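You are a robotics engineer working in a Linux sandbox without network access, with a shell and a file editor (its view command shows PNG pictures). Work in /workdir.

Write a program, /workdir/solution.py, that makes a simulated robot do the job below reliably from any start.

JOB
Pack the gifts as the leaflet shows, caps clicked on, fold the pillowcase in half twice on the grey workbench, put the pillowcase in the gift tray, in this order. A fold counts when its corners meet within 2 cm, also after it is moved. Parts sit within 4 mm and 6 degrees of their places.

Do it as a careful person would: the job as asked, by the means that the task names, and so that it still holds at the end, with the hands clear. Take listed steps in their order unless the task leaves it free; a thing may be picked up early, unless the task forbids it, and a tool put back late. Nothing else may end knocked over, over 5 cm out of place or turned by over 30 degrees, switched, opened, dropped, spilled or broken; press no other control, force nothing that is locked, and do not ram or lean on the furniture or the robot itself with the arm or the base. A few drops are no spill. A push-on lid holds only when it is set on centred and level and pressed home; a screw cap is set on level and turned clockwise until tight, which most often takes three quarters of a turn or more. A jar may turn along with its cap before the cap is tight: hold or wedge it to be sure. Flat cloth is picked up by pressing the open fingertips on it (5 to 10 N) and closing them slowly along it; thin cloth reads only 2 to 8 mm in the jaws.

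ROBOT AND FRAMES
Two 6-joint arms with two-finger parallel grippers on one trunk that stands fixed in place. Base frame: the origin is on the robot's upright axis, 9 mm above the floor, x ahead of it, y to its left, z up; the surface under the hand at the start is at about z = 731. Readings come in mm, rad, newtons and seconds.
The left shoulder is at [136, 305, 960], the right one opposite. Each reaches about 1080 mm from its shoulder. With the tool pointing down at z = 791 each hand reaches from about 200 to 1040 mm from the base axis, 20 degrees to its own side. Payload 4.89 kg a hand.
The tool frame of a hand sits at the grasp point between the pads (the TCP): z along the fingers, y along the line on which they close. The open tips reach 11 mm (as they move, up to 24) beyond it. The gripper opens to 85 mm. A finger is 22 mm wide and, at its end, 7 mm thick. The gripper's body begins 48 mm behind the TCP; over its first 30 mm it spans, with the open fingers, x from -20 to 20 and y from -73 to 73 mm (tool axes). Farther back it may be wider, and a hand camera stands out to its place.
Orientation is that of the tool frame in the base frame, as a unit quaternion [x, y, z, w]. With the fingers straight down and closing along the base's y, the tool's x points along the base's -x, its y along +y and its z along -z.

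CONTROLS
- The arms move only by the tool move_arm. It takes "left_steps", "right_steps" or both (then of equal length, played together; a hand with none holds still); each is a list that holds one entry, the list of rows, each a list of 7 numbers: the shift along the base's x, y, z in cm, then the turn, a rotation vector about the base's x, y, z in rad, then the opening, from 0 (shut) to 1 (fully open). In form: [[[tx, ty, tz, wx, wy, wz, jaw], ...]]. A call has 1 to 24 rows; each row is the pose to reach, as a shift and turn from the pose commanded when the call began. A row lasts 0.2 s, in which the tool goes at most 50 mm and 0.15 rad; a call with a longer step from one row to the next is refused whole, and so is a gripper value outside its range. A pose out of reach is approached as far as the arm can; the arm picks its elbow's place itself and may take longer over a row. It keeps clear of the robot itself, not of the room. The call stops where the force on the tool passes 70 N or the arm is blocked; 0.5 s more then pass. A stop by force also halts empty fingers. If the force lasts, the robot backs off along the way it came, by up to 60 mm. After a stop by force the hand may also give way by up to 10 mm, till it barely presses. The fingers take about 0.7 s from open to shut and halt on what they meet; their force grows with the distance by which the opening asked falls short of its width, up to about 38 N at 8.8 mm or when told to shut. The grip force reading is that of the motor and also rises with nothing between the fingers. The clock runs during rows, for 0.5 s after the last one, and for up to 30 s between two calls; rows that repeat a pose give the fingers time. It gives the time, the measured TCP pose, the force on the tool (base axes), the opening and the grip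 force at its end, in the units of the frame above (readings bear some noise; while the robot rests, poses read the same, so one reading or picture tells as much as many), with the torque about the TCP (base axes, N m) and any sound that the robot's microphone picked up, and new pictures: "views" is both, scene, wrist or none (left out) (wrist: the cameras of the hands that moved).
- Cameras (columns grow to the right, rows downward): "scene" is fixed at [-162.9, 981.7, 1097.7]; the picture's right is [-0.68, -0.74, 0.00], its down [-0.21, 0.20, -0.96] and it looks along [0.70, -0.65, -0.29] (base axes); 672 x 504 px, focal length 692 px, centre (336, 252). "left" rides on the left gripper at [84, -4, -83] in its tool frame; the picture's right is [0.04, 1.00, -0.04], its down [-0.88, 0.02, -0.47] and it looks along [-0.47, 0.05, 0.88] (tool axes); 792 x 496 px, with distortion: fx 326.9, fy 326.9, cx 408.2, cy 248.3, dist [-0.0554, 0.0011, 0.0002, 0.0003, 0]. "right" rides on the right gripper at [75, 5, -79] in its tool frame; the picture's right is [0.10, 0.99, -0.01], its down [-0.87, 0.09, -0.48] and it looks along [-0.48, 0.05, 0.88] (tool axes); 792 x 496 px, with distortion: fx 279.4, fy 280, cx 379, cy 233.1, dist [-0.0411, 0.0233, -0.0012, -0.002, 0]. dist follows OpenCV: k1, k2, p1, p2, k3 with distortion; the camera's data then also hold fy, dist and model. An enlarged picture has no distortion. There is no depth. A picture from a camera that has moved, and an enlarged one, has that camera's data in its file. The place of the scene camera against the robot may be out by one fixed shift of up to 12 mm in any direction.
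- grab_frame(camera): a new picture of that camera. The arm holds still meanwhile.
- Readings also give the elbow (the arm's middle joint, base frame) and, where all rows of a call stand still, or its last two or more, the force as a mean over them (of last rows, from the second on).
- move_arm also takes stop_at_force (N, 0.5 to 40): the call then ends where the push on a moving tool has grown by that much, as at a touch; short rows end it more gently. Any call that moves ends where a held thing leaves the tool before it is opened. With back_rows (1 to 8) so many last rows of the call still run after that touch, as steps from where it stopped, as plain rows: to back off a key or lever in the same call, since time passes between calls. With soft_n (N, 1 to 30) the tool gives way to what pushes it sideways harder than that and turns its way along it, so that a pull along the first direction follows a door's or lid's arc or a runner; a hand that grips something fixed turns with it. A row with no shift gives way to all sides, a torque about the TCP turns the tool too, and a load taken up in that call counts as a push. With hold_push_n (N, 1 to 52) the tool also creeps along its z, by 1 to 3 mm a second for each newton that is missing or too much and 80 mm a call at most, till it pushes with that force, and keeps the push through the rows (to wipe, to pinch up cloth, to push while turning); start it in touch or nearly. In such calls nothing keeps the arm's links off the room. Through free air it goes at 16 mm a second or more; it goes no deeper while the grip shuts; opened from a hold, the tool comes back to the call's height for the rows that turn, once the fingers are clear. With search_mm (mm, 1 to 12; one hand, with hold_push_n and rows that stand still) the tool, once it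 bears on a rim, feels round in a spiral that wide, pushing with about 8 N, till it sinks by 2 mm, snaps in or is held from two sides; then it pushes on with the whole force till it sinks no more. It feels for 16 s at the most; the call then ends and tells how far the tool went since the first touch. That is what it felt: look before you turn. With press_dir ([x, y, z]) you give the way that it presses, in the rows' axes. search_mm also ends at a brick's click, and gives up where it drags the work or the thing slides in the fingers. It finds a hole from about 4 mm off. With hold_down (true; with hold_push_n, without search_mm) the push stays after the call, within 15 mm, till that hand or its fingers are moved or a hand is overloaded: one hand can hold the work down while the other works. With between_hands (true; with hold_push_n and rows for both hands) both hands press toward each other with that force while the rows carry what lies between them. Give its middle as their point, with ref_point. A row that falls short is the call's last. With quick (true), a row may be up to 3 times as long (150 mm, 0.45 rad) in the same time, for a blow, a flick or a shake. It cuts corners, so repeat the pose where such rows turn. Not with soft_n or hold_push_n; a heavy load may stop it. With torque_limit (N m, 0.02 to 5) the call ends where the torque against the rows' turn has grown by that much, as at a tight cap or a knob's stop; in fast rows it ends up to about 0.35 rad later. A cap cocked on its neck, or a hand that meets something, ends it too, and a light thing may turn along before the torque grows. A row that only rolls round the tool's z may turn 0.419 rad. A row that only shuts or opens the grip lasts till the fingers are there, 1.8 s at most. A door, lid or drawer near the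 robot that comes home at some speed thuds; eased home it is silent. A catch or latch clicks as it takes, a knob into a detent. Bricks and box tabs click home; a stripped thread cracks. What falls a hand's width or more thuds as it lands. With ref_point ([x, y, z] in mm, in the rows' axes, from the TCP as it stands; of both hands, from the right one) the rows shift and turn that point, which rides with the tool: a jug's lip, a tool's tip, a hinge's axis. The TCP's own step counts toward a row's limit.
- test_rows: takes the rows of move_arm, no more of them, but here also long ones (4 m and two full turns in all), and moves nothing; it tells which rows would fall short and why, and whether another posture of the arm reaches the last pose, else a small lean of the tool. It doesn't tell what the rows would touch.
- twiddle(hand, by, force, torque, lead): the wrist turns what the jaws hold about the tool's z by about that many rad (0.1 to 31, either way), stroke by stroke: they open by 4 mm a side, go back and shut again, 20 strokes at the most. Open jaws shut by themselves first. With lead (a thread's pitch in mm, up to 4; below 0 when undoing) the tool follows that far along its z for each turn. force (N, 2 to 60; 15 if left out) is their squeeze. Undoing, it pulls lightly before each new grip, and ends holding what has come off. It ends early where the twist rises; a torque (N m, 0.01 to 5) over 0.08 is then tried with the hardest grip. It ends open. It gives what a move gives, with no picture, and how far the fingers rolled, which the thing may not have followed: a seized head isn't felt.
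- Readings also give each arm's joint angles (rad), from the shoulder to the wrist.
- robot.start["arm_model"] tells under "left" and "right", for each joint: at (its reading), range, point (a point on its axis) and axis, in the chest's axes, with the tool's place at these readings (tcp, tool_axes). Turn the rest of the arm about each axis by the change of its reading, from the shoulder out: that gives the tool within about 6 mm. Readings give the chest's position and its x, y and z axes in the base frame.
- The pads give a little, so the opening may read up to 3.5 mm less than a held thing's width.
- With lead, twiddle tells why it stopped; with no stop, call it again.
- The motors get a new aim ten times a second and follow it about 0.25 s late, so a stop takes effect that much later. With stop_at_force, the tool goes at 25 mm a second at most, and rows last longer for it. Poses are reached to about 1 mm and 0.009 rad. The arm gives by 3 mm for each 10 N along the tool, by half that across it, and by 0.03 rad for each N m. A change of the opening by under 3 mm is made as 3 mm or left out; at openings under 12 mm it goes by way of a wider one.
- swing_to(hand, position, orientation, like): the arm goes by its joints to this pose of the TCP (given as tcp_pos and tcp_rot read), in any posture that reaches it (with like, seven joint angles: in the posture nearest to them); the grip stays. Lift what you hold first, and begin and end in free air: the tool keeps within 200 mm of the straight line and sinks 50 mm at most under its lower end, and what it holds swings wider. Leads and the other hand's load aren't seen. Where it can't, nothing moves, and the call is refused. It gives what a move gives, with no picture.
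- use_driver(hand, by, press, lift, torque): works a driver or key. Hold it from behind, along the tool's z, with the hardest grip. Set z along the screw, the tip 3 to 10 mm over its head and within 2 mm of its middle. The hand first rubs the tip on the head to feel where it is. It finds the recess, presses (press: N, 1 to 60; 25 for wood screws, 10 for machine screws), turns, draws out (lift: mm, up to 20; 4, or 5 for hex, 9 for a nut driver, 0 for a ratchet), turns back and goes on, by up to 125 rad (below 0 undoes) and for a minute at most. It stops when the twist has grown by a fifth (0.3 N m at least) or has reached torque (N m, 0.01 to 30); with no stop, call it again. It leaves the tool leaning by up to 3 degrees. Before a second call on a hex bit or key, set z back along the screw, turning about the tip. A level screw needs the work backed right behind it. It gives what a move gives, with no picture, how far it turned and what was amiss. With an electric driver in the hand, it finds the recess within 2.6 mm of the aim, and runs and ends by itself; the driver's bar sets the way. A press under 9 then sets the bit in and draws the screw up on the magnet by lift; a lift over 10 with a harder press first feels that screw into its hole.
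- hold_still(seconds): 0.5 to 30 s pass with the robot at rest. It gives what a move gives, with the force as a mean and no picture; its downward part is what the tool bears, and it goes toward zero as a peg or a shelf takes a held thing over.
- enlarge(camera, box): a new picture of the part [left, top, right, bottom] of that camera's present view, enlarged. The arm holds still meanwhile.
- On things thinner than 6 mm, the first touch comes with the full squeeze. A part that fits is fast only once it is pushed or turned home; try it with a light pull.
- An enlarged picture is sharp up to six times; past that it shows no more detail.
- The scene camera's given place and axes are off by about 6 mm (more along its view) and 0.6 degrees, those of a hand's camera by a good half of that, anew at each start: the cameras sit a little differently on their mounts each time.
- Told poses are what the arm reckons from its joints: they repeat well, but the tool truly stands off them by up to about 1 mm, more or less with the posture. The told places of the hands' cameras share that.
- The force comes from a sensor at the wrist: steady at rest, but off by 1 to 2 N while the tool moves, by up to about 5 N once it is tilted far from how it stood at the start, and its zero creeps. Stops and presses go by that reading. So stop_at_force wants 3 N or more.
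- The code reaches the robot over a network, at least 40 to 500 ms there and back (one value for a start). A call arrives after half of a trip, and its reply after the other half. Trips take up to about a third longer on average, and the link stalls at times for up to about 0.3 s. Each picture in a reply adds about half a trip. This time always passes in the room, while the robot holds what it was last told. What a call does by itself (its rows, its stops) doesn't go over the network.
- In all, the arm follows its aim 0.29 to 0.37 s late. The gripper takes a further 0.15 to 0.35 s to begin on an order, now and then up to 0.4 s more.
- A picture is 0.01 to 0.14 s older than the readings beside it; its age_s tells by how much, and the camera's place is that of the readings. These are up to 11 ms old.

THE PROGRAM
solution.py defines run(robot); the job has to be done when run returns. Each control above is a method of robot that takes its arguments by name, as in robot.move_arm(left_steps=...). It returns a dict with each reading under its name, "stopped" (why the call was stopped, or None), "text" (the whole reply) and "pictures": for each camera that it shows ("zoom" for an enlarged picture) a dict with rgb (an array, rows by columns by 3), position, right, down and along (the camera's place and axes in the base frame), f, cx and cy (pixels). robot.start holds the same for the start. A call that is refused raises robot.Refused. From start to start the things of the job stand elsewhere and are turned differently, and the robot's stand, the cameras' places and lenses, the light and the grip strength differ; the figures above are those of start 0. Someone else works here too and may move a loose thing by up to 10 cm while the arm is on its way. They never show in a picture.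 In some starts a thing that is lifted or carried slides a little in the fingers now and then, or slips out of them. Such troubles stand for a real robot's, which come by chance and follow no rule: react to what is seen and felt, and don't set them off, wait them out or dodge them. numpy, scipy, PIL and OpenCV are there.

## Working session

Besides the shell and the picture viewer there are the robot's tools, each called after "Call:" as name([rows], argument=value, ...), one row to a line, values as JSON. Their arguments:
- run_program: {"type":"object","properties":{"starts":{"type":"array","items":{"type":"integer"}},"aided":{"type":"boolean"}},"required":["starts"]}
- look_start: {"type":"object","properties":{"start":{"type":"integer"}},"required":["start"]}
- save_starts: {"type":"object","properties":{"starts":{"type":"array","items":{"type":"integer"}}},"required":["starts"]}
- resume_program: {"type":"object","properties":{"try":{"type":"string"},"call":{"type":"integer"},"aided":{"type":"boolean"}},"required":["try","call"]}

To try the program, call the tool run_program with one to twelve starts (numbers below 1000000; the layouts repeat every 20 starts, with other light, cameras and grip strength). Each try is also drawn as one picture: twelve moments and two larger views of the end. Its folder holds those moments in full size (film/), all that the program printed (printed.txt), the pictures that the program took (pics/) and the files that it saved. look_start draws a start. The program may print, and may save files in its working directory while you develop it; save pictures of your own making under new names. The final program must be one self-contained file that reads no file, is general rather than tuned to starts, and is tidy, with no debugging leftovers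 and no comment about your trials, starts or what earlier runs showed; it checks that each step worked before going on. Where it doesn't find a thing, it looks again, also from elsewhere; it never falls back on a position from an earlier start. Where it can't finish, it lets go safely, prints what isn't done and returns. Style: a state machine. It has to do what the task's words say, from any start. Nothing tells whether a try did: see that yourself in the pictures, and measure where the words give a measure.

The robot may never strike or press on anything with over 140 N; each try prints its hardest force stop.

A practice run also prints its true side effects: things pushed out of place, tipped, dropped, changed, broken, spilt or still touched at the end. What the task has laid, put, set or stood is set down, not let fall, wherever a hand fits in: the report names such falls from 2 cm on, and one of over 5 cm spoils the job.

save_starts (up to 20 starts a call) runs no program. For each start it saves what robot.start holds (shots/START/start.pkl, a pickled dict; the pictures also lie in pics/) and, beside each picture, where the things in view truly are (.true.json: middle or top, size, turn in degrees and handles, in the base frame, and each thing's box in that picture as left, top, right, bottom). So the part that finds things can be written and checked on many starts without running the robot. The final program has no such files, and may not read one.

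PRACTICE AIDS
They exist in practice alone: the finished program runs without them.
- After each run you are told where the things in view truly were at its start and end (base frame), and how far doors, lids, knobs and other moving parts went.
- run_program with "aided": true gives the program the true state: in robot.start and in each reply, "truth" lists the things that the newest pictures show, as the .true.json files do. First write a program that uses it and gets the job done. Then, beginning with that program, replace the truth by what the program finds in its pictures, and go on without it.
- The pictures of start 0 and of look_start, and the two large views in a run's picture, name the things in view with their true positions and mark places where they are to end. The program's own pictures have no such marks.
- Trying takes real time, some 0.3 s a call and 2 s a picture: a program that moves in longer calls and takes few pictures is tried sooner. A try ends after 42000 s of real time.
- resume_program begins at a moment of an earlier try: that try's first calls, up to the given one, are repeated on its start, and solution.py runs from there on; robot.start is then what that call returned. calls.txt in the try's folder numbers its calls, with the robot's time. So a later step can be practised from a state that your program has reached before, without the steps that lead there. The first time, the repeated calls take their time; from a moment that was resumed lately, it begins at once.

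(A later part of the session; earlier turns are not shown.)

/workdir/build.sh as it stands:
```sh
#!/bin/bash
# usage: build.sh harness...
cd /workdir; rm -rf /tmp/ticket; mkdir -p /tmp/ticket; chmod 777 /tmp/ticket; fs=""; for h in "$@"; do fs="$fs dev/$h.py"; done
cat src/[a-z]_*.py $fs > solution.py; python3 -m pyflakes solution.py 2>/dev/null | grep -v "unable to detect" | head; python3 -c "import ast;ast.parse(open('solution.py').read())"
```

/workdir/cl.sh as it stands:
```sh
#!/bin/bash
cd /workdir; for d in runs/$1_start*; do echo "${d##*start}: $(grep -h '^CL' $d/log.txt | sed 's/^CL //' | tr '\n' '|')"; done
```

```bash
cd /workdir && ./build.sh h_base h_lab h_k2 && cat src/f_pack.py
```

```text
# ---------------------------------------------------------------- the state machine

class State(Enum):
    SURVEY = auto()
    FIND_TRAY = auto()
    CHOOSE_PART = auto()
    SEARCH_PARTS = auto()
    FIND_PART = auto()
    TAKE_PART = auto()
    SET_DOWN = auto()
    SEAT_PART = auto()
    PRESS_CAP = auto()
    CHECK_PART = auto()
    RECOVER_PART = auto()
    FIND_CLOTH = auto()
    DONE = auto()
    GIVEN_UP = auto()


WORKPLACE = Chart((640, 0, 740), 0, (960, 1700), 4)
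SURVEY_POSES = ((430, 300, 1100, 0, -0.25), (560, 480, 1080, -1.57, 0.1), (420, 330, 980, 0, 0.1), (580, 260, 1080, 1.57, -0.45))
CAPPED = {LID: (JAR, 36.0), CAP: (MIST, 83.0)}          # what each cap closes, and how far above its foot
ENTRY = {OIL: 19.0, JAR: 19.0, MIST: 19.0, LID: 9.0, CAP: 21.0}          # how far a part sinks from the rim to its seat


class Packing:
    """The states that find the gifts and their caps and pack them."""

    def __init__(self, robot):
        self.rig = Rig(robot)
        self.eyes = Eyes(self.rig)
        self.bench = self.tray = None
        self.tray_in_doubt = False
        self.slots = {}             # the hole of each gift
        self.parts = {}             # each part as it was last seen
        self.packed = set()
        self.clicked = set()
        self.kind = self.transfer = self.held = None

    @property
    def level(self):
        return self.tray.centre[2]

    def others(self, kind):
        return [part for part in self.parts.values() if part.kind is not kind]

    def planner(self, without=None):
        return Planner(self.rig, self.bench, self.tray, self.others(without))

    def nearest_hand(self, point):
        return min(HANDS, key=lambda hand: level_distance(point, self.rig.arms[hand].base))

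    def go(self, hand, pose):
        """Takes an empty hand to a pose, once the other one is out of the way."""
        for idle in set(HANDS) - {hand}:
            rest = self.planner().rest(idle)
            if np.linalg.norm(self.rig.aim[idle].pos - rest.pos) > 20:
                self.rig.travel({idle: rest}, self.level + CRUISE)
        self.rig.travel({hand: pose}, self.level + CRUISE)

    def look_round(self, point, radius=None, distance=300.0, turns=(-1.3, 0.0, 1.3)):
        """Pictures of a point from several sides: whole ones, and enlarged ones if a radius is given."""
        hand = self.nearest_hand(point)
        whole, close = [], []
        for pose in self.planner().lookouts(hand, point, turns, distance):
            self.go(hand, pose)
            whole.append(self.eyes.look(hand))
            if radius:
                close.append(self.eyes.closeup(hand, point, radius))
        return (whole, close) if len(whole) > 1 else ([], [])

    def look_over_bench(self):
        views = []
        for x, y, z, yaw, pitch in SURVEY_POSES:
            self.rig.travel({hand: Step(np.array([x, side * y, z], float), pointing_down(side * yaw, pitch), FULL_OPEN)
                             for hand, side in zip(HANDS, (1, -1))}, 960)
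            views += [self.eyes.look(hand) for hand in HANDS]
        return views

    def spot_parts(self, views, kinds):
        for kind in kinds:
            self.parts.pop(kind, None)
        for kind in sorted(kinds, key=(MIST, JAR, OIL, LID, CAP).index):
            part, score = spot_part(views, Part(kind, self.tray.scale, np.zeros(3), UP), self.bench.chart, self.bench,
                                    [self.tray, *self.parts.values()])
            if score > 0:
                self.parts[kind] = part

    def seat(self, kind):
        """A part as it is to sit in the tray."""
        gift, height = CAPPED.get(kind, (kind, 0.0))
        return Part(kind, self.tray.scale, None, UP).resting(self.tray.point(HOLE_ROW, self.slots[gift] * HOLE_PITCH, TRAY_FLOOR + height))

    def survey(self):
        """Calibrates the cameras, and finds the bench, the tray and roughly the parts."""
        views = self.look_over_bench()
        cameras = list(self.eyes.cameras.values())
        calibrate(views, cameras, WORKPLACE)
        for camera in cameras:
            balance([view for view in views if view.camera is camera], camera, Chart((720, 0, 740), 0, (440, 1000), 8))
        self.bench = Bench(views, WORKPLACE)
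        self.tray, _ = fit_tray(views, spot_tray(views, WORKPLACE))
        near, close = self.look_round(self.tray.point(HOLE_ROW, 0, INSERT_TOP), 105, 340)
        if len(self.bench.board):
            views += self.look_round(np.median(self.bench.board, axis=0), distance=360)[0]
        calibrate(views + near, cameras, WORKPLACE)
        self.tray, self.slots = read_holes(close, fit_tray(near, self.tray)[0])
        self.bench = Bench(views + near, WORKPLACE.raised(self.level - WORKPLACE.centre[2]))
        self.spot_parts(views, GIFTS + CAPS)
        return State.CHOOSE_PART

    def place_tray(self, tray):
        self.tray = tray
        self.parts.update({kind: self.seat(kind) for kind in self.packed})

    def find_tray(self):
        """Sees whether the tray still stands where it did, and finds it anew if not."""
        known = np.array([10, 10, 0.001, 10, 0.001])
        tray, support = fit_tray(self.look_round(self.tray.point(40, 0, 0), distance=380)[0], self.tray,
                                 [self.parts[kind] for kind in self.packed], known)
        if support < 0.35:
            views = self.look_over_bench()
            self.place_tray(fit_tray(views, spot_tray(views, self.bench.chart)._replace(scale=tray.scale), (), known)[0])
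            self.bench = Bench(views, self.bench.chart)
            return State.FIND_TRAY
        self.place_tray(tray)
        self.tray_in_doubt = False
        return State.CHOOSE_PART

    def choose_part(self):
        """The leaflet's order: the three gifts, then the two caps."""
        self.kind = next((kind for kind in GIFTS + CAPS if kind not in self.packed), None)
        if self.kind is None:
            return State.FIND_CLOTH
        return State.FIND_PART if self.kind in self.parts else State.SEARCH_PARTS

    def search_parts(self):
        self.spot_parts(self.look_over_bench(), set(GIFTS + CAPS) - self.packed)
        return State.CHOOSE_PART

    def find_part(self):
        """Looks closely where the part was last seen, and round about if it is not there."""
        last = self.parts[self.kind]
        whole, close = self.look_round(last.middle, last.height / 2 + 40)
        if not whole:
            return State.SEARCH_PARTS
        others, place = [self.tray, *self.others(self.kind)], at_height(last.middle, self.level)
        part, score = spot_part(close, last, Chart(place, 0, (130, 130), 2.5), self.bench, others, thorough=True)
        if score < 0.5 or level_distance(part.middle, last.middle) > 35:
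            self.parts[self.kind], score = spot_part(whole, last, Chart(place, 0, (330, 330), 3), self.bench, others, thorough=True)
            if score < 0.35 or level_distance(self.parts[self.kind].middle, last.middle) < 10:
                return State.SEARCH_PARTS
            return State.FIND_PART
        if self.kind in CAPS:
            part = right_way_up(close, part)
        self.parts[self.kind] = part._replace(axis=UP) if part.tilt < 0.07 else part
        return State.TAKE_PART

    def take_part(self):
        """Makes sure from above that the part is still there, grips it and lifts it."""
        rig, part = self.rig, self.parts[self.kind]
        planner = self.planner(self.kind)
        score, hand, take, put, target = transfer = planner.next_move(part, self.seat(self.kind))
        if score < -3:
            raise Trouble(f"no hand fits round the {self.kind.name}")
        self.transfer = transfer
        back = way_back(take, part, 10)
        self.go(hand, take._replace(pos=take.pos + back))
        views = [self.eyes.closeup(hand, part.middle, part.height / 2 + 30)]
        seen, support = confirm_part(views, part, [self.tray, *self.others(self.kind)])
        if support < 0.4:
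            return State.FIND_PART
        take = take._replace(pos=take.pos + seen.middle - part.middle)
        rig.move(hand, take.pos + back)
        if rig.move(hand, take.pos, stride=5, stop_at_force=5):
            if np.linalg.norm(rig.measured(hand).pos - take.pos) > 4:
                raise Trouble(f"the fingers met something on their way to the {self.kind.name}")
            rig.shift([hand], UP * 1.5)
        rig.move(hand, jaw=0.0)
        if not -5 < rig.opening(hand) - 2 * part.radius < 3:
            rig.move(hand, jaw=take.jaw)
            raise Trouble(f"the {self.kind.name} is not squarely in the jaws")
        grasp = rig.measured(hand)
        self.held = seen.moved(grasp, TOOL)
        self.held = self.held._replace(middle=self.held.middle * (1, 0, 1), axis=unit(self.held.axis * (1, 0, 1)))
        rig.shift([hand], UP * (planner.around.highest_between(grasp.pos, put.pos) + 25 - seen.lowest))
        return State.SEAT_PART if self.tray.covers(target.middle) else State.SET_DOWN

    def carry(self, pose):
        """Takes the held part to a pose at its present height, and makes sure that it is still in the jaws."""
        hand = self.transfer.hand
        self.rig.travel({hand: pose._replace(jaw=0.0)}, self.rig.aim[hand].pos[2], stride=25)
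        if self.rig.opening(hand) < 5:
            raise Slipped(f"the {self.kind.name} slipped out of the fingers")

    def release(self, jaw):
        """Opens the jaws and draws them off the part."""
        hand = self.transfer.hand
        pose = self.rig.measured(hand)
        self.parts[self.kind], self.held = self.held.moved(TOOL, pose), None
        self.rig.move(hand, jaw=jaw)
        self.rig.shift([hand], way_back(pose, self.parts[self.kind], 25), stride=25)

    def set_down(self):
        """Sets the part down on the bench, where the next grip can take it."""
        _, hand, _, put, target = self.transfer
        self.carry(put._replace(pos=put.pos + UP * 22))
        if not self.rig.move(hand, put.pos - UP * 25, stride=2, stop_at_force=4):
            raise Trouble(f"the {self.kind.name} did not reach the bench")
        self.release(put.jaw)
        self.parts[self.kind] = target
        if self.tray_in_doubt:
            return State.FIND_TRAY
        return State.TAKE_PART if put.rot.apply(UP)[2] < -0.99 and target.standing else State.FIND_PART

    def see_seat(self, hand):
        """Corrects the tray's place by a close look at the held part's hole, or at the gift that it closes."""
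        mark = self.tray.hole(self.slots[self.kind], self.kind) if self.kind in GIFTS else self.seat(CAPPED[self.kind][0])
        seen, support = confirm_part([self.eyes.closeup(hand, mark.at(0.7 * mark.height), mark.radius + 25)], mark,
                                     [self.tray, self.held.moved(TOOL, self.rig.measured(hand)),
                                      *(self.parts[kind] for kind in self.packed - {mark.kind})])
        if support < 0.45:
            self.tray_in_doubt = True
            raise Trouble(f"the seat of the {self.kind.name} is not where it was")
        self.place_tray(self.tray._replace(centre=at_height(self.tray.centre + seen.middle - mark.middle, self.level)))

    def see_held(self, hand):
        """Sees how the part sits between the fingers."""
        pose = self.rig.measured(hand)
        part = self.held.moved(TOOL, pose)
        part, support = fit_held(self.eyes.closeup(hand, part.middle, part.height / 2 + 20), part, pose)
        if support > 0.35:
            self.held = part.moved(pose, TOOL)

    def seat_part(self):
        """Lowers a gift into its hole, or a cap on to its gift."""
        rig, (_, hand, _, put, _) = self.rig, self.transfer
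        above = put._replace(pos=at_height(put.pos, rig.aim[hand].pos[2]))
        aside = above._replace(pos=above.pos - put.rot.apply([40, 0, 0]))
        self.carry(aside if rig.margin({hand: aside}) > 5 else above)
        self.see_seat(hand)
        self.see_held(hand)
        seat, entry = self.seat(self.kind), ENTRY[self.kind] * self.tray.scale
        rot = put.rot * Rotation.align_vectors(UP, -self.held.axis)[0] if self.held.tilt < np.pi - 0.05 else put.rot
        home = seat.at(0) - rot.apply(self.held.at(0))
        self.carry(Step(home + UP * (entry + 10), rot, 0.0))
        rig.sounds.clear()
        rig.move(hand, home - UP * 8, stride=2, stop_at_force=5)
        if rig.measured(hand).pos[2] - home[2] > 0.7 * entry:
            rig.play({hand: [rig.aim[hand]] * 4}, hold_push_n=9, search_mm=4)
        if rig.measured(hand).pos[2] - home[2] > 0.75 * entry:
            self.tray_in_doubt = True
            raise Trouble(f"the {self.kind.name} does not go home")
        if self.kind in CAPS:
            rig.play({hand: [rig.aim[hand]] * 5}, hold_push_n=12)
        self.release(put.jaw)
        return State.PRESS_CAP if self.kind in CAPS else State.CHECK_PART

    def press_cap(self):
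        """Presses on the middle of the cap with the shut fingertips till it clicks."""
        rig, (_, hand, _, put, _) = self.rig, self.transfer
        cap = self.parts[self.kind]
        top = cap.at(cap.height) + UP * TIP
        rig.travel({hand: Step(top + UP * 15, put.rot, 0.0)}, rig.aim[hand].pos[2])
        rig.move(hand, top - UP * 15, stride=3, stop_at_force=5)
        for push in (25, 40, 52):
            rig.play({hand: [rig.aim[hand]] * 7}, hold_push_n=push)
            if any("snap" in sound or "click" in sound for sound in rig.sounds):
                self.clicked.add(self.kind)
                break
        rig.shift([hand], UP * 80, stride=20)
        return State.CHECK_PART

    def check_part(self):
        """Sees whether the part sits level and fully down in its place; a cap must also have clicked."""
        seat = self.seat(self.kind)
        _, close = self.look_round(seat.middle, seat.height / 2 + 30, turns=(-1.0, 0.6))
        hiding = [self.tray, *(self.parts[kind] for kind in self.packed if level_distance(self.parts[kind].middle, seat.middle) > 5)]
        part, support = fit_part(close, confirm_part(close, seat, hiding)[0], hiding)
        self.parts[self.kind] = part
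        if support < 0.45:
            return State.FIND_PART
        if part.tilt > 0.1 or part.middle[2] - seat.middle[2] > 3.5 or self.kind in set(CAPS) - self.clicked:
            return State.TAKE_PART
        self.packed.add(self.kind)
        self.place_tray(self.tray._replace(centre=at_height(self.tray.centre + part.middle - seat.middle, self.level)))
        return State.CHOOSE_PART

    def recover_part(self):
        """Lifts the hand clear. A part that it still holds is stood on the bench; a lost one is looked for below it."""
        if self.transfer is None:
            return State.CHOOSE_PART if self.slots else State.SURVEY
        rig, hand = self.rig, self.transfer.hand
        rig.move(hand, at_height(rig.aim[hand].pos, max(rig.aim[hand].pos[2], self.level + CRUISE + 30)), stride=20)
        if self.held and rig.opening(hand) < 5:
            self.parts[self.kind], self.held = self.held.resting(at_height(rig.aim[hand].pos, self.level)), None
        if not self.held:
            return State.CHOOSE_PART
        self.transfer = self.planner(self.kind).putting_away(hand, self.held)
        return State.SET_DOWN
```

Call:
run_program(starts=[1,2,3,4,5,6,7,9,10,12,16,18], aided=true)

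```text
start 1: the program ran to its end; ended at 188 s after 116 calls; force stops 0; side effects: none; picture: runs/033_start1/film.png
truly, at the start (base frame, mm): pillow mist bottle middle [639.0, 324.0, 788.0], turned 152.0 degrees; sleep balm jar middle [489.0, 311.0, 761.0], turned -63.0 degrees; lavender oil bottle middle [625.0, 209.0, 777.0], turned -41.0 degrees; white spray cap middle [753.0, 229.0, 753.0], turned 15.0 degrees; balm lid middle [709.0, 295.0, 747.0], turned -1.0 degrees; pillowcase middle [638.0, -65.0, 732.0], its own corners [[434.0, 94.0, 732.0], [431.0, -208.0, 732.0], [833.0, -218.0, 733.0], [837.0, 84.0, 732.0]], 100% lying open; grey workbench top [812.0, -96.0, 731.0], turned -90.0 degrees; gift tray top [579.0, -430.0, 735.0], turned -90.0 degrees; small gift board middle [622.0, 269.0, 735.0], turned -110.0 degrees; gift tray middle [616.0, -430.0, 750.0], turned -90.0 degrees; gift set leaflet middle [1009.0, -68.0, 858.0], turned -85.0 degrees
truly, at the end (base frame, mm): pillow mist bottle middle [639.0, 324.0, 788.0], turned 152.0 degrees; sleep balm jar middle [489.0, 311.0, 761.0], turned -63.0 degrees; lavender oil bottle middle [625.0, 209.0, 777.0], turned -41.0 degrees; white spray cap middle [753.0, 229.0, 753.0], turned 15.0 degrees; balm lid middle [709.0, 295.0, 747.0], turned -1.0 degrees; pillowcase middle [548.0, -43.0, 737.0], its own corners [[661.0, -73.0, 733.0], [661.0, -116.0, 733.0], [656.0, -122.0, 732.0], [611.0, -8.0, 737.0]], 29% lying open; grey workbench top [812.0, -96.0, 731.0], turned -90.0 degrees; gift tray top [579.0, -430.0, 735.0], turned -90.0 degrees; gift tray middle [616.0, -430.0, 750.0], turned -90.0 degrees

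start 2: the simulator could not run this start; take another

start 3: the program ran to its end; ended at 131 s after 48 calls; force stops 0; side effects: none; picture: runs/033_start3/film.png
truly, at the start (base frame, mm): pillow mist bottle middle [657.0, 317.0, 798.0], turned -26.0 degrees; sleep balm jar middle [437.0, 303.0, 767.0], turned 163.0 degrees; lavender oil bottle middle [507.0, 359.0, 786.0], turned -45.0 degrees; white spray cap middle [639.0, 359.0, 758.0], turned -110.0 degrees; balm lid middle [490.0, 230.0, 752.0], turned 162.0 degrees; pillowcase middle [558.0, -12.0, 737.0], its own corners [[353.0, 146.0, 737.0], [351.0, -156.0, 737.0], [754.0, -163.0, 738.0], [756.0, 138.0, 737.0]], 100% lying open; grey workbench top [732.0, -41.0, 736.0], turned -90.0 degrees; gift tray top [497.0, -377.0, 740.0], turned -90.0 degrees; small gift board middle [562.0, 317.0, 740.0], turned -63.0 degrees; gift tray middle [539.0, -377.0, 757.0], turned -90.0 degrees
truly, at the end (base frame, mm): pillow mist bottle middle [657.0, 317.0, 798.0], turned -26.0 degrees; sleep balm jar middle [437.0, 303.0, 767.0], turned 163.0 degrees; lavender oil bottle middle [507.0, 359.0, 786.0], turned -45.0 degrees; white spray cap middle [639.0, 359.0, 758.0], turned -110.0 degrees; balm lid middle [490.0, 230.0, 752.0], turned 162.0 degrees; pillowcase middle [399.0, -9.0, 739.0], its own corners [[390.0, -121.0, 740.0], [377.0, -124.0, 737.0], [370.0, -124.0, 737.0], [375.0, -117.0, 742.0]], 27% lying open; grey workbench top [732.0, -41.0, 736.0], turned -90.0 degrees; gift tray top [497.0, -377.0, 740.0], turned -90.0 degrees; gift tray middle [539.0, -377.0, 757.0], turned -90.0 degrees; small gift board middle [562.0, 317.0, 740.0], turned -63.0 degrees

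start 4: the program ran to its end; ended at 22 s after 6 calls; force stops 0; side effects: gt case is still touched; picture: runs/033_start4/film.png
truly, at the start (base frame, mm): pillow mist bottle middle [480.0, 418.0, 795.0], turned -55.0 degrees; sleep balm jar middle [420.0, 324.0, 759.0], turned -165.0 degrees; lavender oil bottle middle [671.0, 408.0, 784.0], turned -78.0 degrees; white spray cap middle [567.0, 419.0, 759.0], turned 160.0 degrees; balm lid middle [593.0, 349.0, 754.0], turned -82.0 degrees; pillowcase middle [576.0, 43.0, 738.0], its own corners [[369.0, 198.0, 739.0], [372.0, -104.0, 739.0], [774.0, -105.0, 740.0], [772.0, 196.0, 739.0]], 100% lying open; grey workbench top [751.0, 16.0, 738.0], turned -89.0 degrees; gift tray top [525.0, -323.0, 742.0], turned -89.0 degrees; gift tray middle [562.0, -323.0, 757.0], turned -89.0 degrees; small gift board middle [555.0, 390.0, 742.0], turned -106.0 degrees; gift set leaflet middle [945.0, 4.0, 875.0], turned -80.0 degrees
truly, at the end (base frame, mm): pillow mist bottle middle [480.0, 418.0, 795.0], turned -55.0 degrees; sleep balm jar middle [420.0, 324.0, 759.0], turned -165.0 degrees; lavender oil bottle middle [671.0, 408.0, 784.0], turned -78.0 degrees; white spray cap middle [567.0, 419.0, 759.0], turned 160.0 degrees; balm lid middle [593.0, 349.0, 754.0], turned -82.0 degrees; pillowcase middle [526.0, -121.0, 811.0], its own corners [[447.0, 14.0, 739.0], [487.0, -208.0, 763.0], [450.0, -219.0, 774.0], [669.0, -49.0, 739.0]], 32% lying open; grey workbench top [751.0, 16.0, 738.0], turned -89.0 degrees; gift tray top [525.0, -323.0, 742.0], turned -89.0 degrees; gift set leaflet middle [945.0, 4.0, 875.0], turned -80.0 degrees; gift tray middle [562.0, -323.0, 757.0], turned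 -89.0 degrees

start 5: the program ran to its end; ended at 149 s after 50 calls; force stops 0; side effects: none; picture: runs/033_start5/film.png
truly, at the start (base frame, mm): pillow mist bottle middle [761.0, 227.0, 813.0], turned 27.0 degrees; sleep balm jar middle [575.0, 310.0, 781.0], turned -104.0 degrees; lavender oil bottle middle [538.0, 277.0, 800.0], turned -2.0 degrees; white spray cap middle [668.0, 425.0, 762.0], turned -10.0 degrees; balm lid middle [750.0, 346.0, 765.0], turned -46.0 degrees; pillowcase middle [643.0, -9.0, 749.0], its own corners [[462.0, 176.0, 749.0], [418.0, -122.0, 749.0], [815.0, -187.0, 751.0], [860.0, 111.0, 749.0]], 100% lying open; grey workbench top [811.0, -63.0, 748.0], turned -98.0 degrees; gift tray top [529.0, -362.0, 753.0], turned -98.0 degrees; small gift board middle [652.0, 311.0, 752.0], turned -101.0 degrees; gift tray middle [572.0, -368.0, 770.0], turned -98.0 degrees
truly, at the end (base frame, mm): pillow mist bottle middle [761.0, 227.0, 813.0], turned 27.0 degrees; sleep balm jar middle [575.0, 310.0, 781.0], turned -104.0 degrees; lavender oil bottle middle [538.0, 277.0, 800.0], turned -2.0 degrees; white spray cap middle [668.0, 425.0, 762.0], turned -10.0 degrees; balm lid middle [750.0, 346.0, 765.0], turned -46.0 degrees; pillowcase middle [501.0, -39.0, 753.0], its own corners [[483.0, -160.0, 752.0], [496.0, -163.0, 751.0], [497.0, -155.0, 749.0], [468.0, -129.0, 754.0]], 28% lying open; grey workbench top [811.0, -63.0, 748.0], turned -98.0 degrees; gift tray top [529.0, -362.0, 753.0], turned -98.0 degrees; gift tray middle [572.0, -368.0, 770.0], turned -98.0 degrees

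start 6: the program ran to its end; ended at 150 s after 51 calls; force stops 0; side effects: none; picture: runs/033_start6/film.png
truly, at the start (base frame, mm): pillow mist bottle middle [679.0, 155.0, 793.0], turned 26.0 degrees; sleep balm jar middle [639.0, 266.0, 762.0], turned -31.0 degrees; lavender oil bottle middle [582.0, 194.0, 780.0], turned 156.0 degrees; white spray cap middle [729.0, 132.0, 753.0], turned -175.0 degrees; balm lid middle [526.0, 215.0, 747.0], turned 77.0 degrees; pillowcase middle [600.0, -94.0, 731.0], its own corners [[430.0, 100.0, 731.0], [369.0, -195.0, 731.0], [763.0, -281.0, 733.0], [824.0, 14.0, 731.0]], 100% lying open; grey workbench top [765.0, -158.0, 731.0], turned -101.0 degrees; gift tray top [468.0, -440.0, 735.0], turned -101.0 degrees; small gift board middle [647.0, 223.0, 734.0], turned -106.0 degrees; gift tray middle [509.0, -449.0, 752.0], turned -101.0 degrees; gift set leaflet middle [978.0, -246.0, 859.0], turned -117.0 degrees
truly, at the end (base frame, mm): pillow mist bottle middle [679.0, 155.0, 793.0], turned 26.0 degrees; sleep balm jar middle [639.0, 266.0, 762.0], turned -31.0 degrees; lavender oil bottle middle [582.0, 194.0, 780.0], turned 156.0 degrees; white spray cap middle [729.0, 132.0, 753.0], turned -175.0 degrees; balm lid middle [526.0, 215.0, 747.0], turned 77.0 degrees; pillowcase middle [493.0, -465.0, 758.0], its own corners [[473.0, -554.0, 736.0], [477.0, -508.0, 736.0], [468.0, -486.0, 736.0], [470.0, -538.0, 743.0]], 14% lying open; grey workbench top [765.0, -158.0, 731.0], turned -101.0 degrees; gift tray top [468.0, -440.0, 735.0], turned -101.0 degrees; gift tray middle [509.0, -449.0, 752.0], turned -101.0 degrees

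start 7: the program ran to its end; ended at 178 s after 85 calls; force stops 0; side effects: none; picture: runs/033_start7/film.png
truly, at the start (base frame, mm): pillow mist bottle middle [569.0, 178.0, 799.0], turned -91.0 degrees; sleep balm jar middle [641.0, 262.0, 775.0], turned 179.0 degrees; lavender oil bottle middle [754.0, 289.0, 793.0], turned 111.0 degrees; white spray cap middle [703.0, 269.0, 766.0], turned -61.0 degrees; balm lid middle [818.0, 185.0, 759.0], turned -177.0 degrees; pillowcase middle [695.0, -99.0, 744.0], its own corners [[519.0, 90.0, 744.0], [468.0, -207.0, 744.0], [864.0, -280.0, 745.0], [915.0, 17.0, 744.0]], 100% lying open; grey workbench top [862.0, -156.0, 743.0], turned -99.0 degrees; gift tray top [575.0, -449.0, 747.0], turned -99.0 degrees; small gift board middle [769.0, 232.0, 747.0], turned -91.0 degrees; gift tray middle [617.0, -456.0, 764.0], turned -99.0 degrees
truly, at the end (base frame, mm): pillow mist bottle middle [569.0, 178.0, 799.0], turned -91.0 degrees; sleep balm jar middle [641.0, 262.0, 775.0], turned 179.0 degrees; lavender oil bottle middle [754.0, 289.0, 793.0], turned 111.0 degrees; white spray cap middle [703.0, 269.0, 766.0], turned -61.0 degrees; balm lid middle [818.0, 185.0, 759.0], turned -177.0 degrees; pillowcase middle [544.0, -25.0, 749.0], its own corners [[614.0, -120.0, 750.0], [619.0, -118.0, 744.0], [602.0, -126.0, 744.0], [603.0, -119.0, 752.0]], 27% lying open; grey workbench top [862.0, -156.0, 743.0], turned -99.0 degrees; gift tray top [575.0, -449.0, 747.0], turned -99.0 degrees; gift tray middle [617.0, -456.0, 764.0], turned -99.0 degrees; gift set leaflet middle [1030.0, -405.0, 882.0], turned -90.0 degrees

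start 9: the program ran to its end; ended at 145 s after 54 calls; force stops 0; side effects: none; picture: runs/033_start9/film.png
truly, at the start (base frame, mm): pillow mist bottle middle [771.0, 96.0, 799.0], turned 62.0 degrees; sleep balm jar middle [652.0, 238.0, 776.0], turned 154.0 degrees; lavender oil bottle middle [814.0, 312.0, 760.0], turned 167.0 degrees; white spray cap middle [843.0, 134.0, 767.0], turned 100.0 degrees; balm lid middle [687.0, 149.0, 760.0], turned 57.0 degrees; pillowcase middle [689.0, -140.0, 745.0], its own corners [[530.0, 64.0, 745.0], [453.0, -227.0, 745.0], [841.0, -335.0, 746.0], [918.0, -44.0, 745.0]], 100% lying open; grey workbench top [850.0, -212.0, 744.0], turned -104.0 degrees; gift tray top [538.0, -478.0, 748.0], turned -104.0 degrees; gift tray middle [578.0, -488.0, 765.0], turned -104.0 degrees; small gift board middle [749.0, 192.0, 748.0], turned -104.0 degrees
truly, at the end (base frame, mm): pillow mist bottle middle [771.0, 96.0, 799.0], turned 62.0 degrees; sleep balm jar middle [652.0, 238.0, 776.0], turned 154.0 degrees; lavender oil bottle middle [814.0, 312.0, 760.0], turned 167.0 degrees; white spray cap middle [843.0, 134.0, 767.0], turned 100.0 degrees; balm lid middle [687.0, 149.0, 760.0], turned 57.0 degrees; pillowcase middle [534.0, -492.0, 766.0], its own corners [[446.0, -556.0, 749.0], [441.0, -549.0, 749.0], [440.0, -527.0, 749.0], [439.0, -541.0, 756.0]], 20% lying open; grey workbench top [850.0, -212.0, 744.0], turned -104.0 degrees; gift tray top [538.0, -478.0, 748.0], turned -104.0 degrees; gift tray middle [578.0, -488.0, 765.0], turned -104.0 degrees

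start 10: the program ran to its end; ended at 146 s after 56 calls; force stops 0; side effects: none; picture: runs/033_start10/film.png
truly, at the start (base frame, mm): pillow mist bottle middle [697.0, 281.0, 799.0], turned 156.0 degrees; sleep balm jar middle [488.0, 337.0, 768.0], turned 90.0 degrees; lavender oil bottle middle [733.0, 214.0, 787.0], turned -3.0 degrees; white spray cap middle [728.0, 346.0, 762.0], turned -174.0 degrees; balm lid middle [611.0, 272.0, 756.0], turned -81.0 degrees; pillowcase middle [609.0, -26.0, 741.0], its own corners [[428.0, 158.0, 741.0], [385.0, -140.0, 741.0], [783.0, -202.0, 743.0], [826.0, 96.0, 741.0]], 100% lying open; grey workbench top [778.0, -79.0, 740.0], turned -98.0 degrees; gift tray top [501.0, -380.0, 744.0], turned -98.0 degrees; small gift board middle [634.0, 313.0, 744.0], turned -109.0 degrees; gift tray middle [540.0, -385.0, 760.0], turned -98.0 degrees
truly, at the end (base frame, mm): pillow mist bottle middle [697.0, 281.0, 799.0], turned 156.0 degrees; sleep balm jar middle [488.0, 337.0, 768.0], turned 90.0 degrees; lavender oil bottle middle [733.0, 214.0, 787.0], turned -3.0 degrees; white spray cap middle [728.0, 346.0, 762.0], turned -174.0 degrees; balm lid middle [611.0, 272.0, 756.0], turned -81.0 degrees; pillowcase middle [513.0, -20.0, 745.0], its own corners [[559.0, -127.0, 748.0], [576.0, -132.0, 746.0], [563.0, -127.0, 741.0], [536.0, -125.0, 745.0]], 29% lying open; grey workbench top [778.0, -79.0, 740.0], turned -98.0 degrees; gift tray top [501.0, -380.0, 744.0], turned -98.0 degrees; gift tray middle [540.0, -385.0, 760.0], turned -98.0 degrees

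start 12: the simulator could not run this start; take another

start 16: the program ran to its end; ended at 137 s after 51 calls; force stops 0; side effects: gt case is still touched; picture: runs/033_start16/film.png
truly, at the start (base frame, mm): pillow mist bottle middle [500.0, 292.0, 807.0], turned 131.0 degrees; sleep balm jar middle [496.0, 410.0, 771.0], turned -48.0 degrees; lavender oil bottle middle [802.0, 256.0, 764.0], turned 86.0 degrees; white spray cap middle [669.0, 210.0, 761.0], turned -8.0 degrees; balm lid middle [579.0, 331.0, 765.0], turned -3.0 degrees; pillowcase middle [607.0, -11.0, 750.0], its own corners [[432.0, 180.0, 750.0], [378.0, -117.0, 750.0], [774.0, -194.0, 751.0], [828.0, 102.0, 750.0]], 100% lying open; grey workbench top [773.0, -71.0, 749.0], turned -100.0 degrees; gift tray top [486.0, -361.0, 753.0], turned -100.0 degrees; small gift board middle [621.0, 310.0, 753.0], turned -92.0 degrees; gift tray middle [524.0, -367.0, 768.0], turned -100.0 degrees
truly, at the end (base frame, mm): pillow mist bottle middle [500.0, 292.0, 807.0], turned 131.0 degrees; sleep balm jar middle [496.0, 410.0, 771.0], turned -48.0 degrees; lavender oil bottle middle [802.0, 256.0, 764.0], turned 86.0 degrees; white spray cap middle [669.0, 210.0, 761.0], turned -8.0 degrees; balm lid middle [579.0, 331.0, 765.0], turned -3.0 degrees; pillowcase middle [466.0, -361.0, 773.0], its own corners [[557.0, -340.0, 754.0], [546.0, -318.0, 754.0], [553.0, -355.0, 755.0], [547.0, -345.0, 760.0]], 18% lying open; grey workbench top [773.0, -71.0, 749.0], turned -100.0 degrees; gift tray top [486.0, -361.0, 753.0], turned -100.0 degrees; gift tray middle [524.0, -367.0, 768.0], turned -100.0 degrees; small gift board middle [621.0, 310.0, 753.0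], turned -92.0 degrees

start 18: the program ran to its end; ended at 129 s after 50 calls; force stops 0; side effects: none; picture: runs/033_start18/film.png
truly, at the start (base frame, mm): pillow mist bottle middle [389.0, 251.0, 801.0], turned 31.0 degrees; sleep balm jar middle [364.0, 327.0, 769.0], turned -123.0 degrees; lavender oil bottle middle [548.0, 390.0, 788.0], turned -179.0 degrees; white spray cap middle [478.0, 266.0, 760.0], turned -170.0 degrees; balm lid middle [634.0, 281.0, 753.0], turned -6.0 degrees; pillowcase middle [545.0, 12.0, 737.0], its own corners [[338.0, 168.0, 737.0], [340.0, -134.0, 737.0], [743.0, -136.0, 739.0], [741.0, 165.0, 737.0]], 100% lying open; grey workbench top [720.0, -15.0, 737.0], turned -89.0 degrees; gift tray top [487.0, -354.0, 741.0], turned -89.0 degrees; small gift board middle [504.0, 322.0, 740.0], turned -82.0 degrees; gift tray middle [530.0, -353.0, 758.0], turned -89.0 degrees; gift set leaflet middle [911.0, -74.0, 878.0], turned -71.0 degrees
truly, at the end (base frame, mm): lavender oil bottle middle [548.0, 390.0, 788.0], turned -179.0 degrees; white spray cap middle [478.0, 266.0, 760.0], turned -170.0 degrees; balm lid middle [634.0, 281.0, 753.0], turned -6.0 degrees; pillowcase middle [445.0, -7.0, 741.0], its own corners [[502.0, -112.0, 744.0], [528.0, -107.0, 737.0], [513.0, -110.0, 737.0], [439.0, -115.0, 740.0]], 30% lying open; grey workbench top [720.0, -15.0, 737.0], turned -89.0 degrees; gift tray top [487.0, -354.0, 741.0], turned -89.0 degrees; gift tray middle [530.0, -353.0, 758.0], turned -89.0 degrees; small gift board middle [504.0, 322.0, 740.0], turned -82.0 degrees
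```

```bash
cd /workdir && ./cl.sh 033; ls runs/033_start9/pics | head -50
```

```text
1: -2 sq 14 30 0 spine 100|pleat L-16 D5 j4/3|f2 14,21 7,26 0,33 z6 h32 a27 G33|sq(3) 11,19 5,22 -1,24 z7 h32 a26 G25|sq(0) 10,20 3,23 -1,23 z8 h32 a26 G24|slid 52,64 53,107 48,113 z5 h41 a29 G123|m201|grip56.4 52,64 53,107 48,113 z5 h41 a29 G123|hang -65,50 -108,50 -114,45 z5 h41 a29 G123|down -65,50 -108,50 -114,45 z5 h41 a29 G123|tray -65,50 -108,50 -114,45 z5 h41 a29 G123|
10: -5.5 sq 14 25 1 open 55|pleat L-3 D13 j4/4|f2 14,0 27,-6 -14,15 z6 h40 a27 G45|sq(10) 14,-1 29,-3 13,-8 z3 h40 a27 G30|sq(13) 14,-1 27,-3 14,-7 z6 h40 a27 G28|slid -2,-23 1,-41 -2,-27 z7 h29 a29 G41|m230|grip0.0 -2,-23 1,-41 -2,-27 z7 h29 a29 G41|hang -1,-23 1,-41 -2,-27 z7 h29 a29 G41|down -1,-23 1,-41 -2,-27 z7 h29 a29 G41|tray -1,-23 1,-41 -2,-27 z7 h29 a29 G41|
12: -2 sq 14 15 0 crease 75|pleat L-1 D4 j5/3|f2 14,1 9,2 -1,6 z6 h38 a26 G16|sq(8) 13,1 0,2 3,2 z22 h38 a25 G24|sq(1) 12,6 -3,4 -4,4 z21 h38 a25 G25|slid -4,19 -17,21 -24,15 z7 h26 a28 G29|m233|grip2.0 -3,19 -19,23 -24,18 z7 h34 a28 G31|hang 5,3 7,-11 18,-29 z27 h256 a9 G43|
16: -5.5 sq 22 45 0 crease 75|pleat L-2 D9 j4/3|f2 16,-1 23,-17 -14,14 z5 h42 a26 G48|sq(9) 13,2 22,-14 -8,2 z16 h40 a26 G35|sq(12) 11,2 23,-15 -5,0 z19 h37 a26 G33|slid 11,5 29,-6 -3,8 z11 h37 a27 G35|m240|grip4.8 12,5 29,-5 -2,9 z10 h60 a26 G34|hang 7,-2 27,-11 -6,-1 z24 h254 a13 G38|down 7,9 27,-5 -9,9 z6 h63 a17 G38|tray 7,9 26,-6 -9,8 z6 h73 a18 G38|
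18: -5.5 sq 14 15 0 open 85|pleat L0 D14 j4/3|f2 14,-1 33,-19 5,2 z4 h26 a28 G38|sq(5) 14,-3 34,-16 12,-8 z10 h26 a27 G38|sq(10) 16,-1 30,-8 15,-8 z13 h26 a26 G31|slid -3,-63 -9,-89 -5,-74 z7 h25 a30 G89|m186|grip56.2 -3,-63 -9,-89 -5,-74 z7 h25 a30 G89|hang -2,-63 -6,-89 -4,-74 z7 h25 a30 G89|down -2,-63 -6,-89 -4,-74 z7 h25 a30 G89|tray -2,-63 -6,-89 -4,-74 z7 h25 a30 G89|
2: -5.5 vp 15 45 1 spine 100|pleat L4 D24 j4/4|f2 15,-3 41,-12 12,4 z5 h24 a29 G43|vp(0) 17,-3 45,-8 12,0 z4 h22 a29 G46|vp(3) 16,-3 45,-8 10,1 z4 h23 a29 G46|slid 25,2 53,-3 19,7 z5 h25 a30 G53|m215|grip56.3 25,2 53,-3 19,7 z5 h25 a30 G53|hang -3,25 1,53 -8,19 z5 h25 a30 G53|
3: -2 vp 30 45 0 open 85|pleat L-1 D9 j5/3|f2 17,2 7,4 0,12 z6 h32 a27 G20|vp(2) 12,-8 4,4 1,10 z6 h32 a27 G21|vp(15) 12,-9 4,3 0,8 z6 h32 a26 G21|slid 4,-15 7,-2 7,5 z5 h31 a27 G20|m189|grip56.1 4,-15 7,-2 7,5 z5 h31 a27 G20|hang 4,-15 7,-2 7,5 z5 h31 a27 G20|down 4,-15 7,-2 7,5 z5 h31 a27 G20|tray 4,-15 7,-2 7,5 z5 h31 a27 G20|
4: 1 vp 30 45 0 crease 75|EXC Slipped('the pillowcase is not in the fingers') 1651|
5: 1 sq 22 45 0 open 85|pleat L-6 D2 j4/3|f2 8,8 -2,9 -14,7 z4 h34 a27 G23|sq(5) 9,8 0,6 -6,-2 z5 h34 a25 G18|sq(0) 9,9 -1,7 -7,1 z5 h34 a25 G19|slid 28,-20 29,-33 21,-33 z5 h28 a28 G44|m238|grip0.0 28,-20 29,-33 21,-33 z5 h28 a28 G44|hang 29,-19 30,-32 22,-32 z5 h28 a28 G44|down 29,-19 30,-32 22,-32 z5 h28 a28 G44|tray 29,-19 30,-32 22,-32 z5 h28 a28 G44|
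6: 1 sq 14 30 0 open 55|pleat L-5 D-12 j4/4|f2 17,10 1,16 -10,21 z6 h31 a27 G29|sq(3) 16,10 2,11 -5,10 z11 h32 a26 G22|sq(0) 15,8 -1,10 -6,9 z12 h32 a26 G22|slid 16,-10 16,5 12,8 z9 h27 a26 G20|m245|grip2.0 18,-17 18,-2 14,2 z9 h29 a26 G25|hang 8,-1 -12,2 -37,4 z33 h252 a10 G46|down 9,0 -12,2 -38,0 z31 h169 a9 G47|tray 15,-6 -31,-1 -51,12 z7 h65 a14 G68|
7: 1 sq 14 25 1 spine 100|pleat L1 D-6 j4/4|f2 11,-1 8,-9 -11,8 z5 h41 a27 G25|sq(3) 9,-1 9,-11 -8,-4 z3 h40 a27 G18|sq(1) 8,-1 6,-10 -10,-3 z5 h39 a26 G19|slid 11,-1 16,-4 0,7 z8 h39 a27 G19|m261|grip55.9 11,-1 16,-4 0,7 z8 h39 a27 G19|hang 1,11 3,16 -7,0 z8 h39 a27 G19|down 1,11 3,16 -7,0 z8 h39 a27 G19|tray 1,11 3,16 -7,0 z8 h39 a27 G19|
9: -2 vp 15 45 1 open 55|pleat L1 D6 j5/3|f2 11,-2 5,1 -4,5 z7 h44 a26 G16|vp(7) 11,-4 4,0 -4,4 z8 h42 a26 G17|vp(9) 11,-6 4,0 -3,3 z8 h42 a26 G17|slid 10,-6 7,0 1,1 z17 h37 a25 G18|m286|grip6.8 16,-12 7,-12 3,-13 z26 h37 a22 G29|hang 15,-12 4,-8 -3,-16 z35 h259 a12 G38|down 17,-8 9,1 -9,8 z19 h54 a19 G31|tray 13,-10 7,-4 -14,2 z7 h51 a20 G30|
000_left.json
000_left.png
000_right.json
000_right.png
000_scene.json
000_scene.png
013_right.json
013_right.png
021_right.json
021_right.png
027_right.json
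027_right.png
038_right.json
038_right.png
048_right.json
048_right.png
056_right.json
056_right.png
064_zoom.json
064_zoom.png
068_zoom.json
068_zoom.png
071_right.json
071_right.png
074_right.json
074_right.png
075_zoom.json
075_zoom.png
```

```bash
cd /workdir && for d in runs/033_start*; do echo "$d $(stat -c %y $d/log.txt | cut -c1-19) $(grep -o 'real=[0-9]*' $d/log.txt | tail -1)"; done; ls -la runs/033_start2 runs/033_start12; tail -5 runs/033_start2/log.txt; tail -5 runs/033_start12/log.txt; cat runs/033_start2/printed.txt | tail; ps aux --sort=-%mem | head -5; free -m
```

```text
runs/033_start1 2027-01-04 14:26:35 real=395
runs/033_start10 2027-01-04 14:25:55 real=341
runs/033_start12 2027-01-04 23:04:25 real=31452
runs/033_start16 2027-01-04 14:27:58 real=415
runs/033_start18 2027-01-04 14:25:28 real=323
runs/033_start2 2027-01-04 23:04:26 real=31427
runs/033_start3 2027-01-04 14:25:43 real=311
runs/033_start4 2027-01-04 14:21:35 real=56
runs/033_start5 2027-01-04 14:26:56 real=368
runs/033_start6 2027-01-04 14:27:26 real=446
runs/033_start7 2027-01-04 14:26:13 real=359
runs/033_start9 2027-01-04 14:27:55 real=434
runs/033_start12:
total 1252
drwxr-xr-x   4 agent agent   4096 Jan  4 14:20 .
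drwxr-xr-x 209 agent agent  12288 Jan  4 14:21 ..
drwxr-xr-x   2 agent agent 323584 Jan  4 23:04 .link
-rw-r--r--   1 agent agent 832250 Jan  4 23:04 log.txt
drwxr-xr-x   2 agent agent   4096 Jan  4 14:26 pics
-rw-r--r--   1 agent agent      0 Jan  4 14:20 printed.txt
-rw-r--r--   1 agent agent  91456 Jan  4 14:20 solution.py

runs/033_start2:
total 6244
drwxr-xr-x   4 agent agent    4096 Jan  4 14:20 .
drwxr-xr-x 209 agent agent   12288 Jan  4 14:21 ..
drwxr-xr-x   2 agent agent 1945600 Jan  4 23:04 .link
-rw-r--r--   1 agent agent 4318880 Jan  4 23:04 log.txt
drwxr-xr-x   2 agent agent    4096 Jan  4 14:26 pics
-rw-r--r--   1 agent agent       0 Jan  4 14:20 printed.txt
-rw-r--r--   1 agent agent   91456 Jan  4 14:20 solution.py
  [32961] t=35814.2 real=31423 {'stop_at_force': 10} r:[374.8, -141.7, 945.2] F[-5.6, 4.2, -4.8] T[-0.04, -0.97, -0.76] o0.0 g18.1  
  [32962] t=35815.3 real=31424 {'stop_at_force': 10} r:[374.8, -141.7, 945.2] F[-5.8, 4.2, -4.8] T[-0.04, -0.99, -0.77] o0.0 g18.3  
  [32963] t=35816.4 real=31425 {'stop_at_force': 10} r:[374.8, -141.7, 945.2] F[-6.0, 4.2, -4.7] T[-0.04, -1.0, -0.78] o0.0 g18.4  
  [32964] t=35817.5 real=31426 {'stop_at_force': 10} r:[374.8, -141.7, 945.2] F[-5.8, 4.3, -5.0] T[-0.04, -1.01, -0.77] o0.0 g17.8  
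  [32965] t=35818.6 real=31427 {'stop_at_force': 10} r:[374.8, -141.7, 945.2] F[-5.9, 4.3, -4.9] T[-0.04, -1.01, -0.77] o0.0 g18.4  
  [6468] t=6881.4 real=31440 {'stop_at_force': 10} r:[488.5, -517.9, 917.6] F[-1.2, 1.9, 0.7] T[-0.21, 0.07, -0.05] o2.0 g20.6  
  [6469] t=6882.5 real=31443 {'stop_at_force': 10} r:[488.5, -517.9, 917.6] F[-1.1, 1.9, 0.7] T[-0.23, 0.06, -0.05] o2.0 g20.8  
  [6470] t=6883.5 real=31446 {'stop_at_force': 10} r:[488.5, -517.9, 917.6] F[-1.4, 1.9, 0.9] T[-0.22, 0.07, -0.04] o2.0 g20.6  
  [6471] t=6884.6 real=31449 {'stop_at_force': 10} r:[488.5, -517.9, 917.6] F[-1.3, 1.8, 0.8] T[-0.21, 0.06, -0.03] o2.0 g20.9  
  [6472] t=6885.6 real=31452 {'stop_at_force': 10} r:[488.5, -517.9, 917.6] F[-1.2, 1.6, 0.6] T[-0.2, 0.05, 0.0] o2.0 g20.6  
USER       PID %CPU %MEM    VSZ   RSS TTY      STAT START   TIME COMMAND
root         1  0.3  0.3  66104 13524 ?        S<Ll 09:15   3:16 /process_api --firecracker-init --addr 0.0.0.0:2024 --max-ws-buffer-size 32768 --block-local-connections --log-vsock-port 5002 --control-vsock-port 5001 --listen-vsock-port 2024 --tcp-readiness-only --auth-required
agent    17665  0.0  0.1   7112  4196 ?        R    23:05   0:00 ps aux --sort=-%mem
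agent      451  0.0  0.0   6096  3572 ?        Ss   09:15   0:00 bash /dev/fd/3
               total        used        free      shared  buff/cache   available
Mem:            3984         375        3599          13         268        3609
Swap:              0           0           0
```

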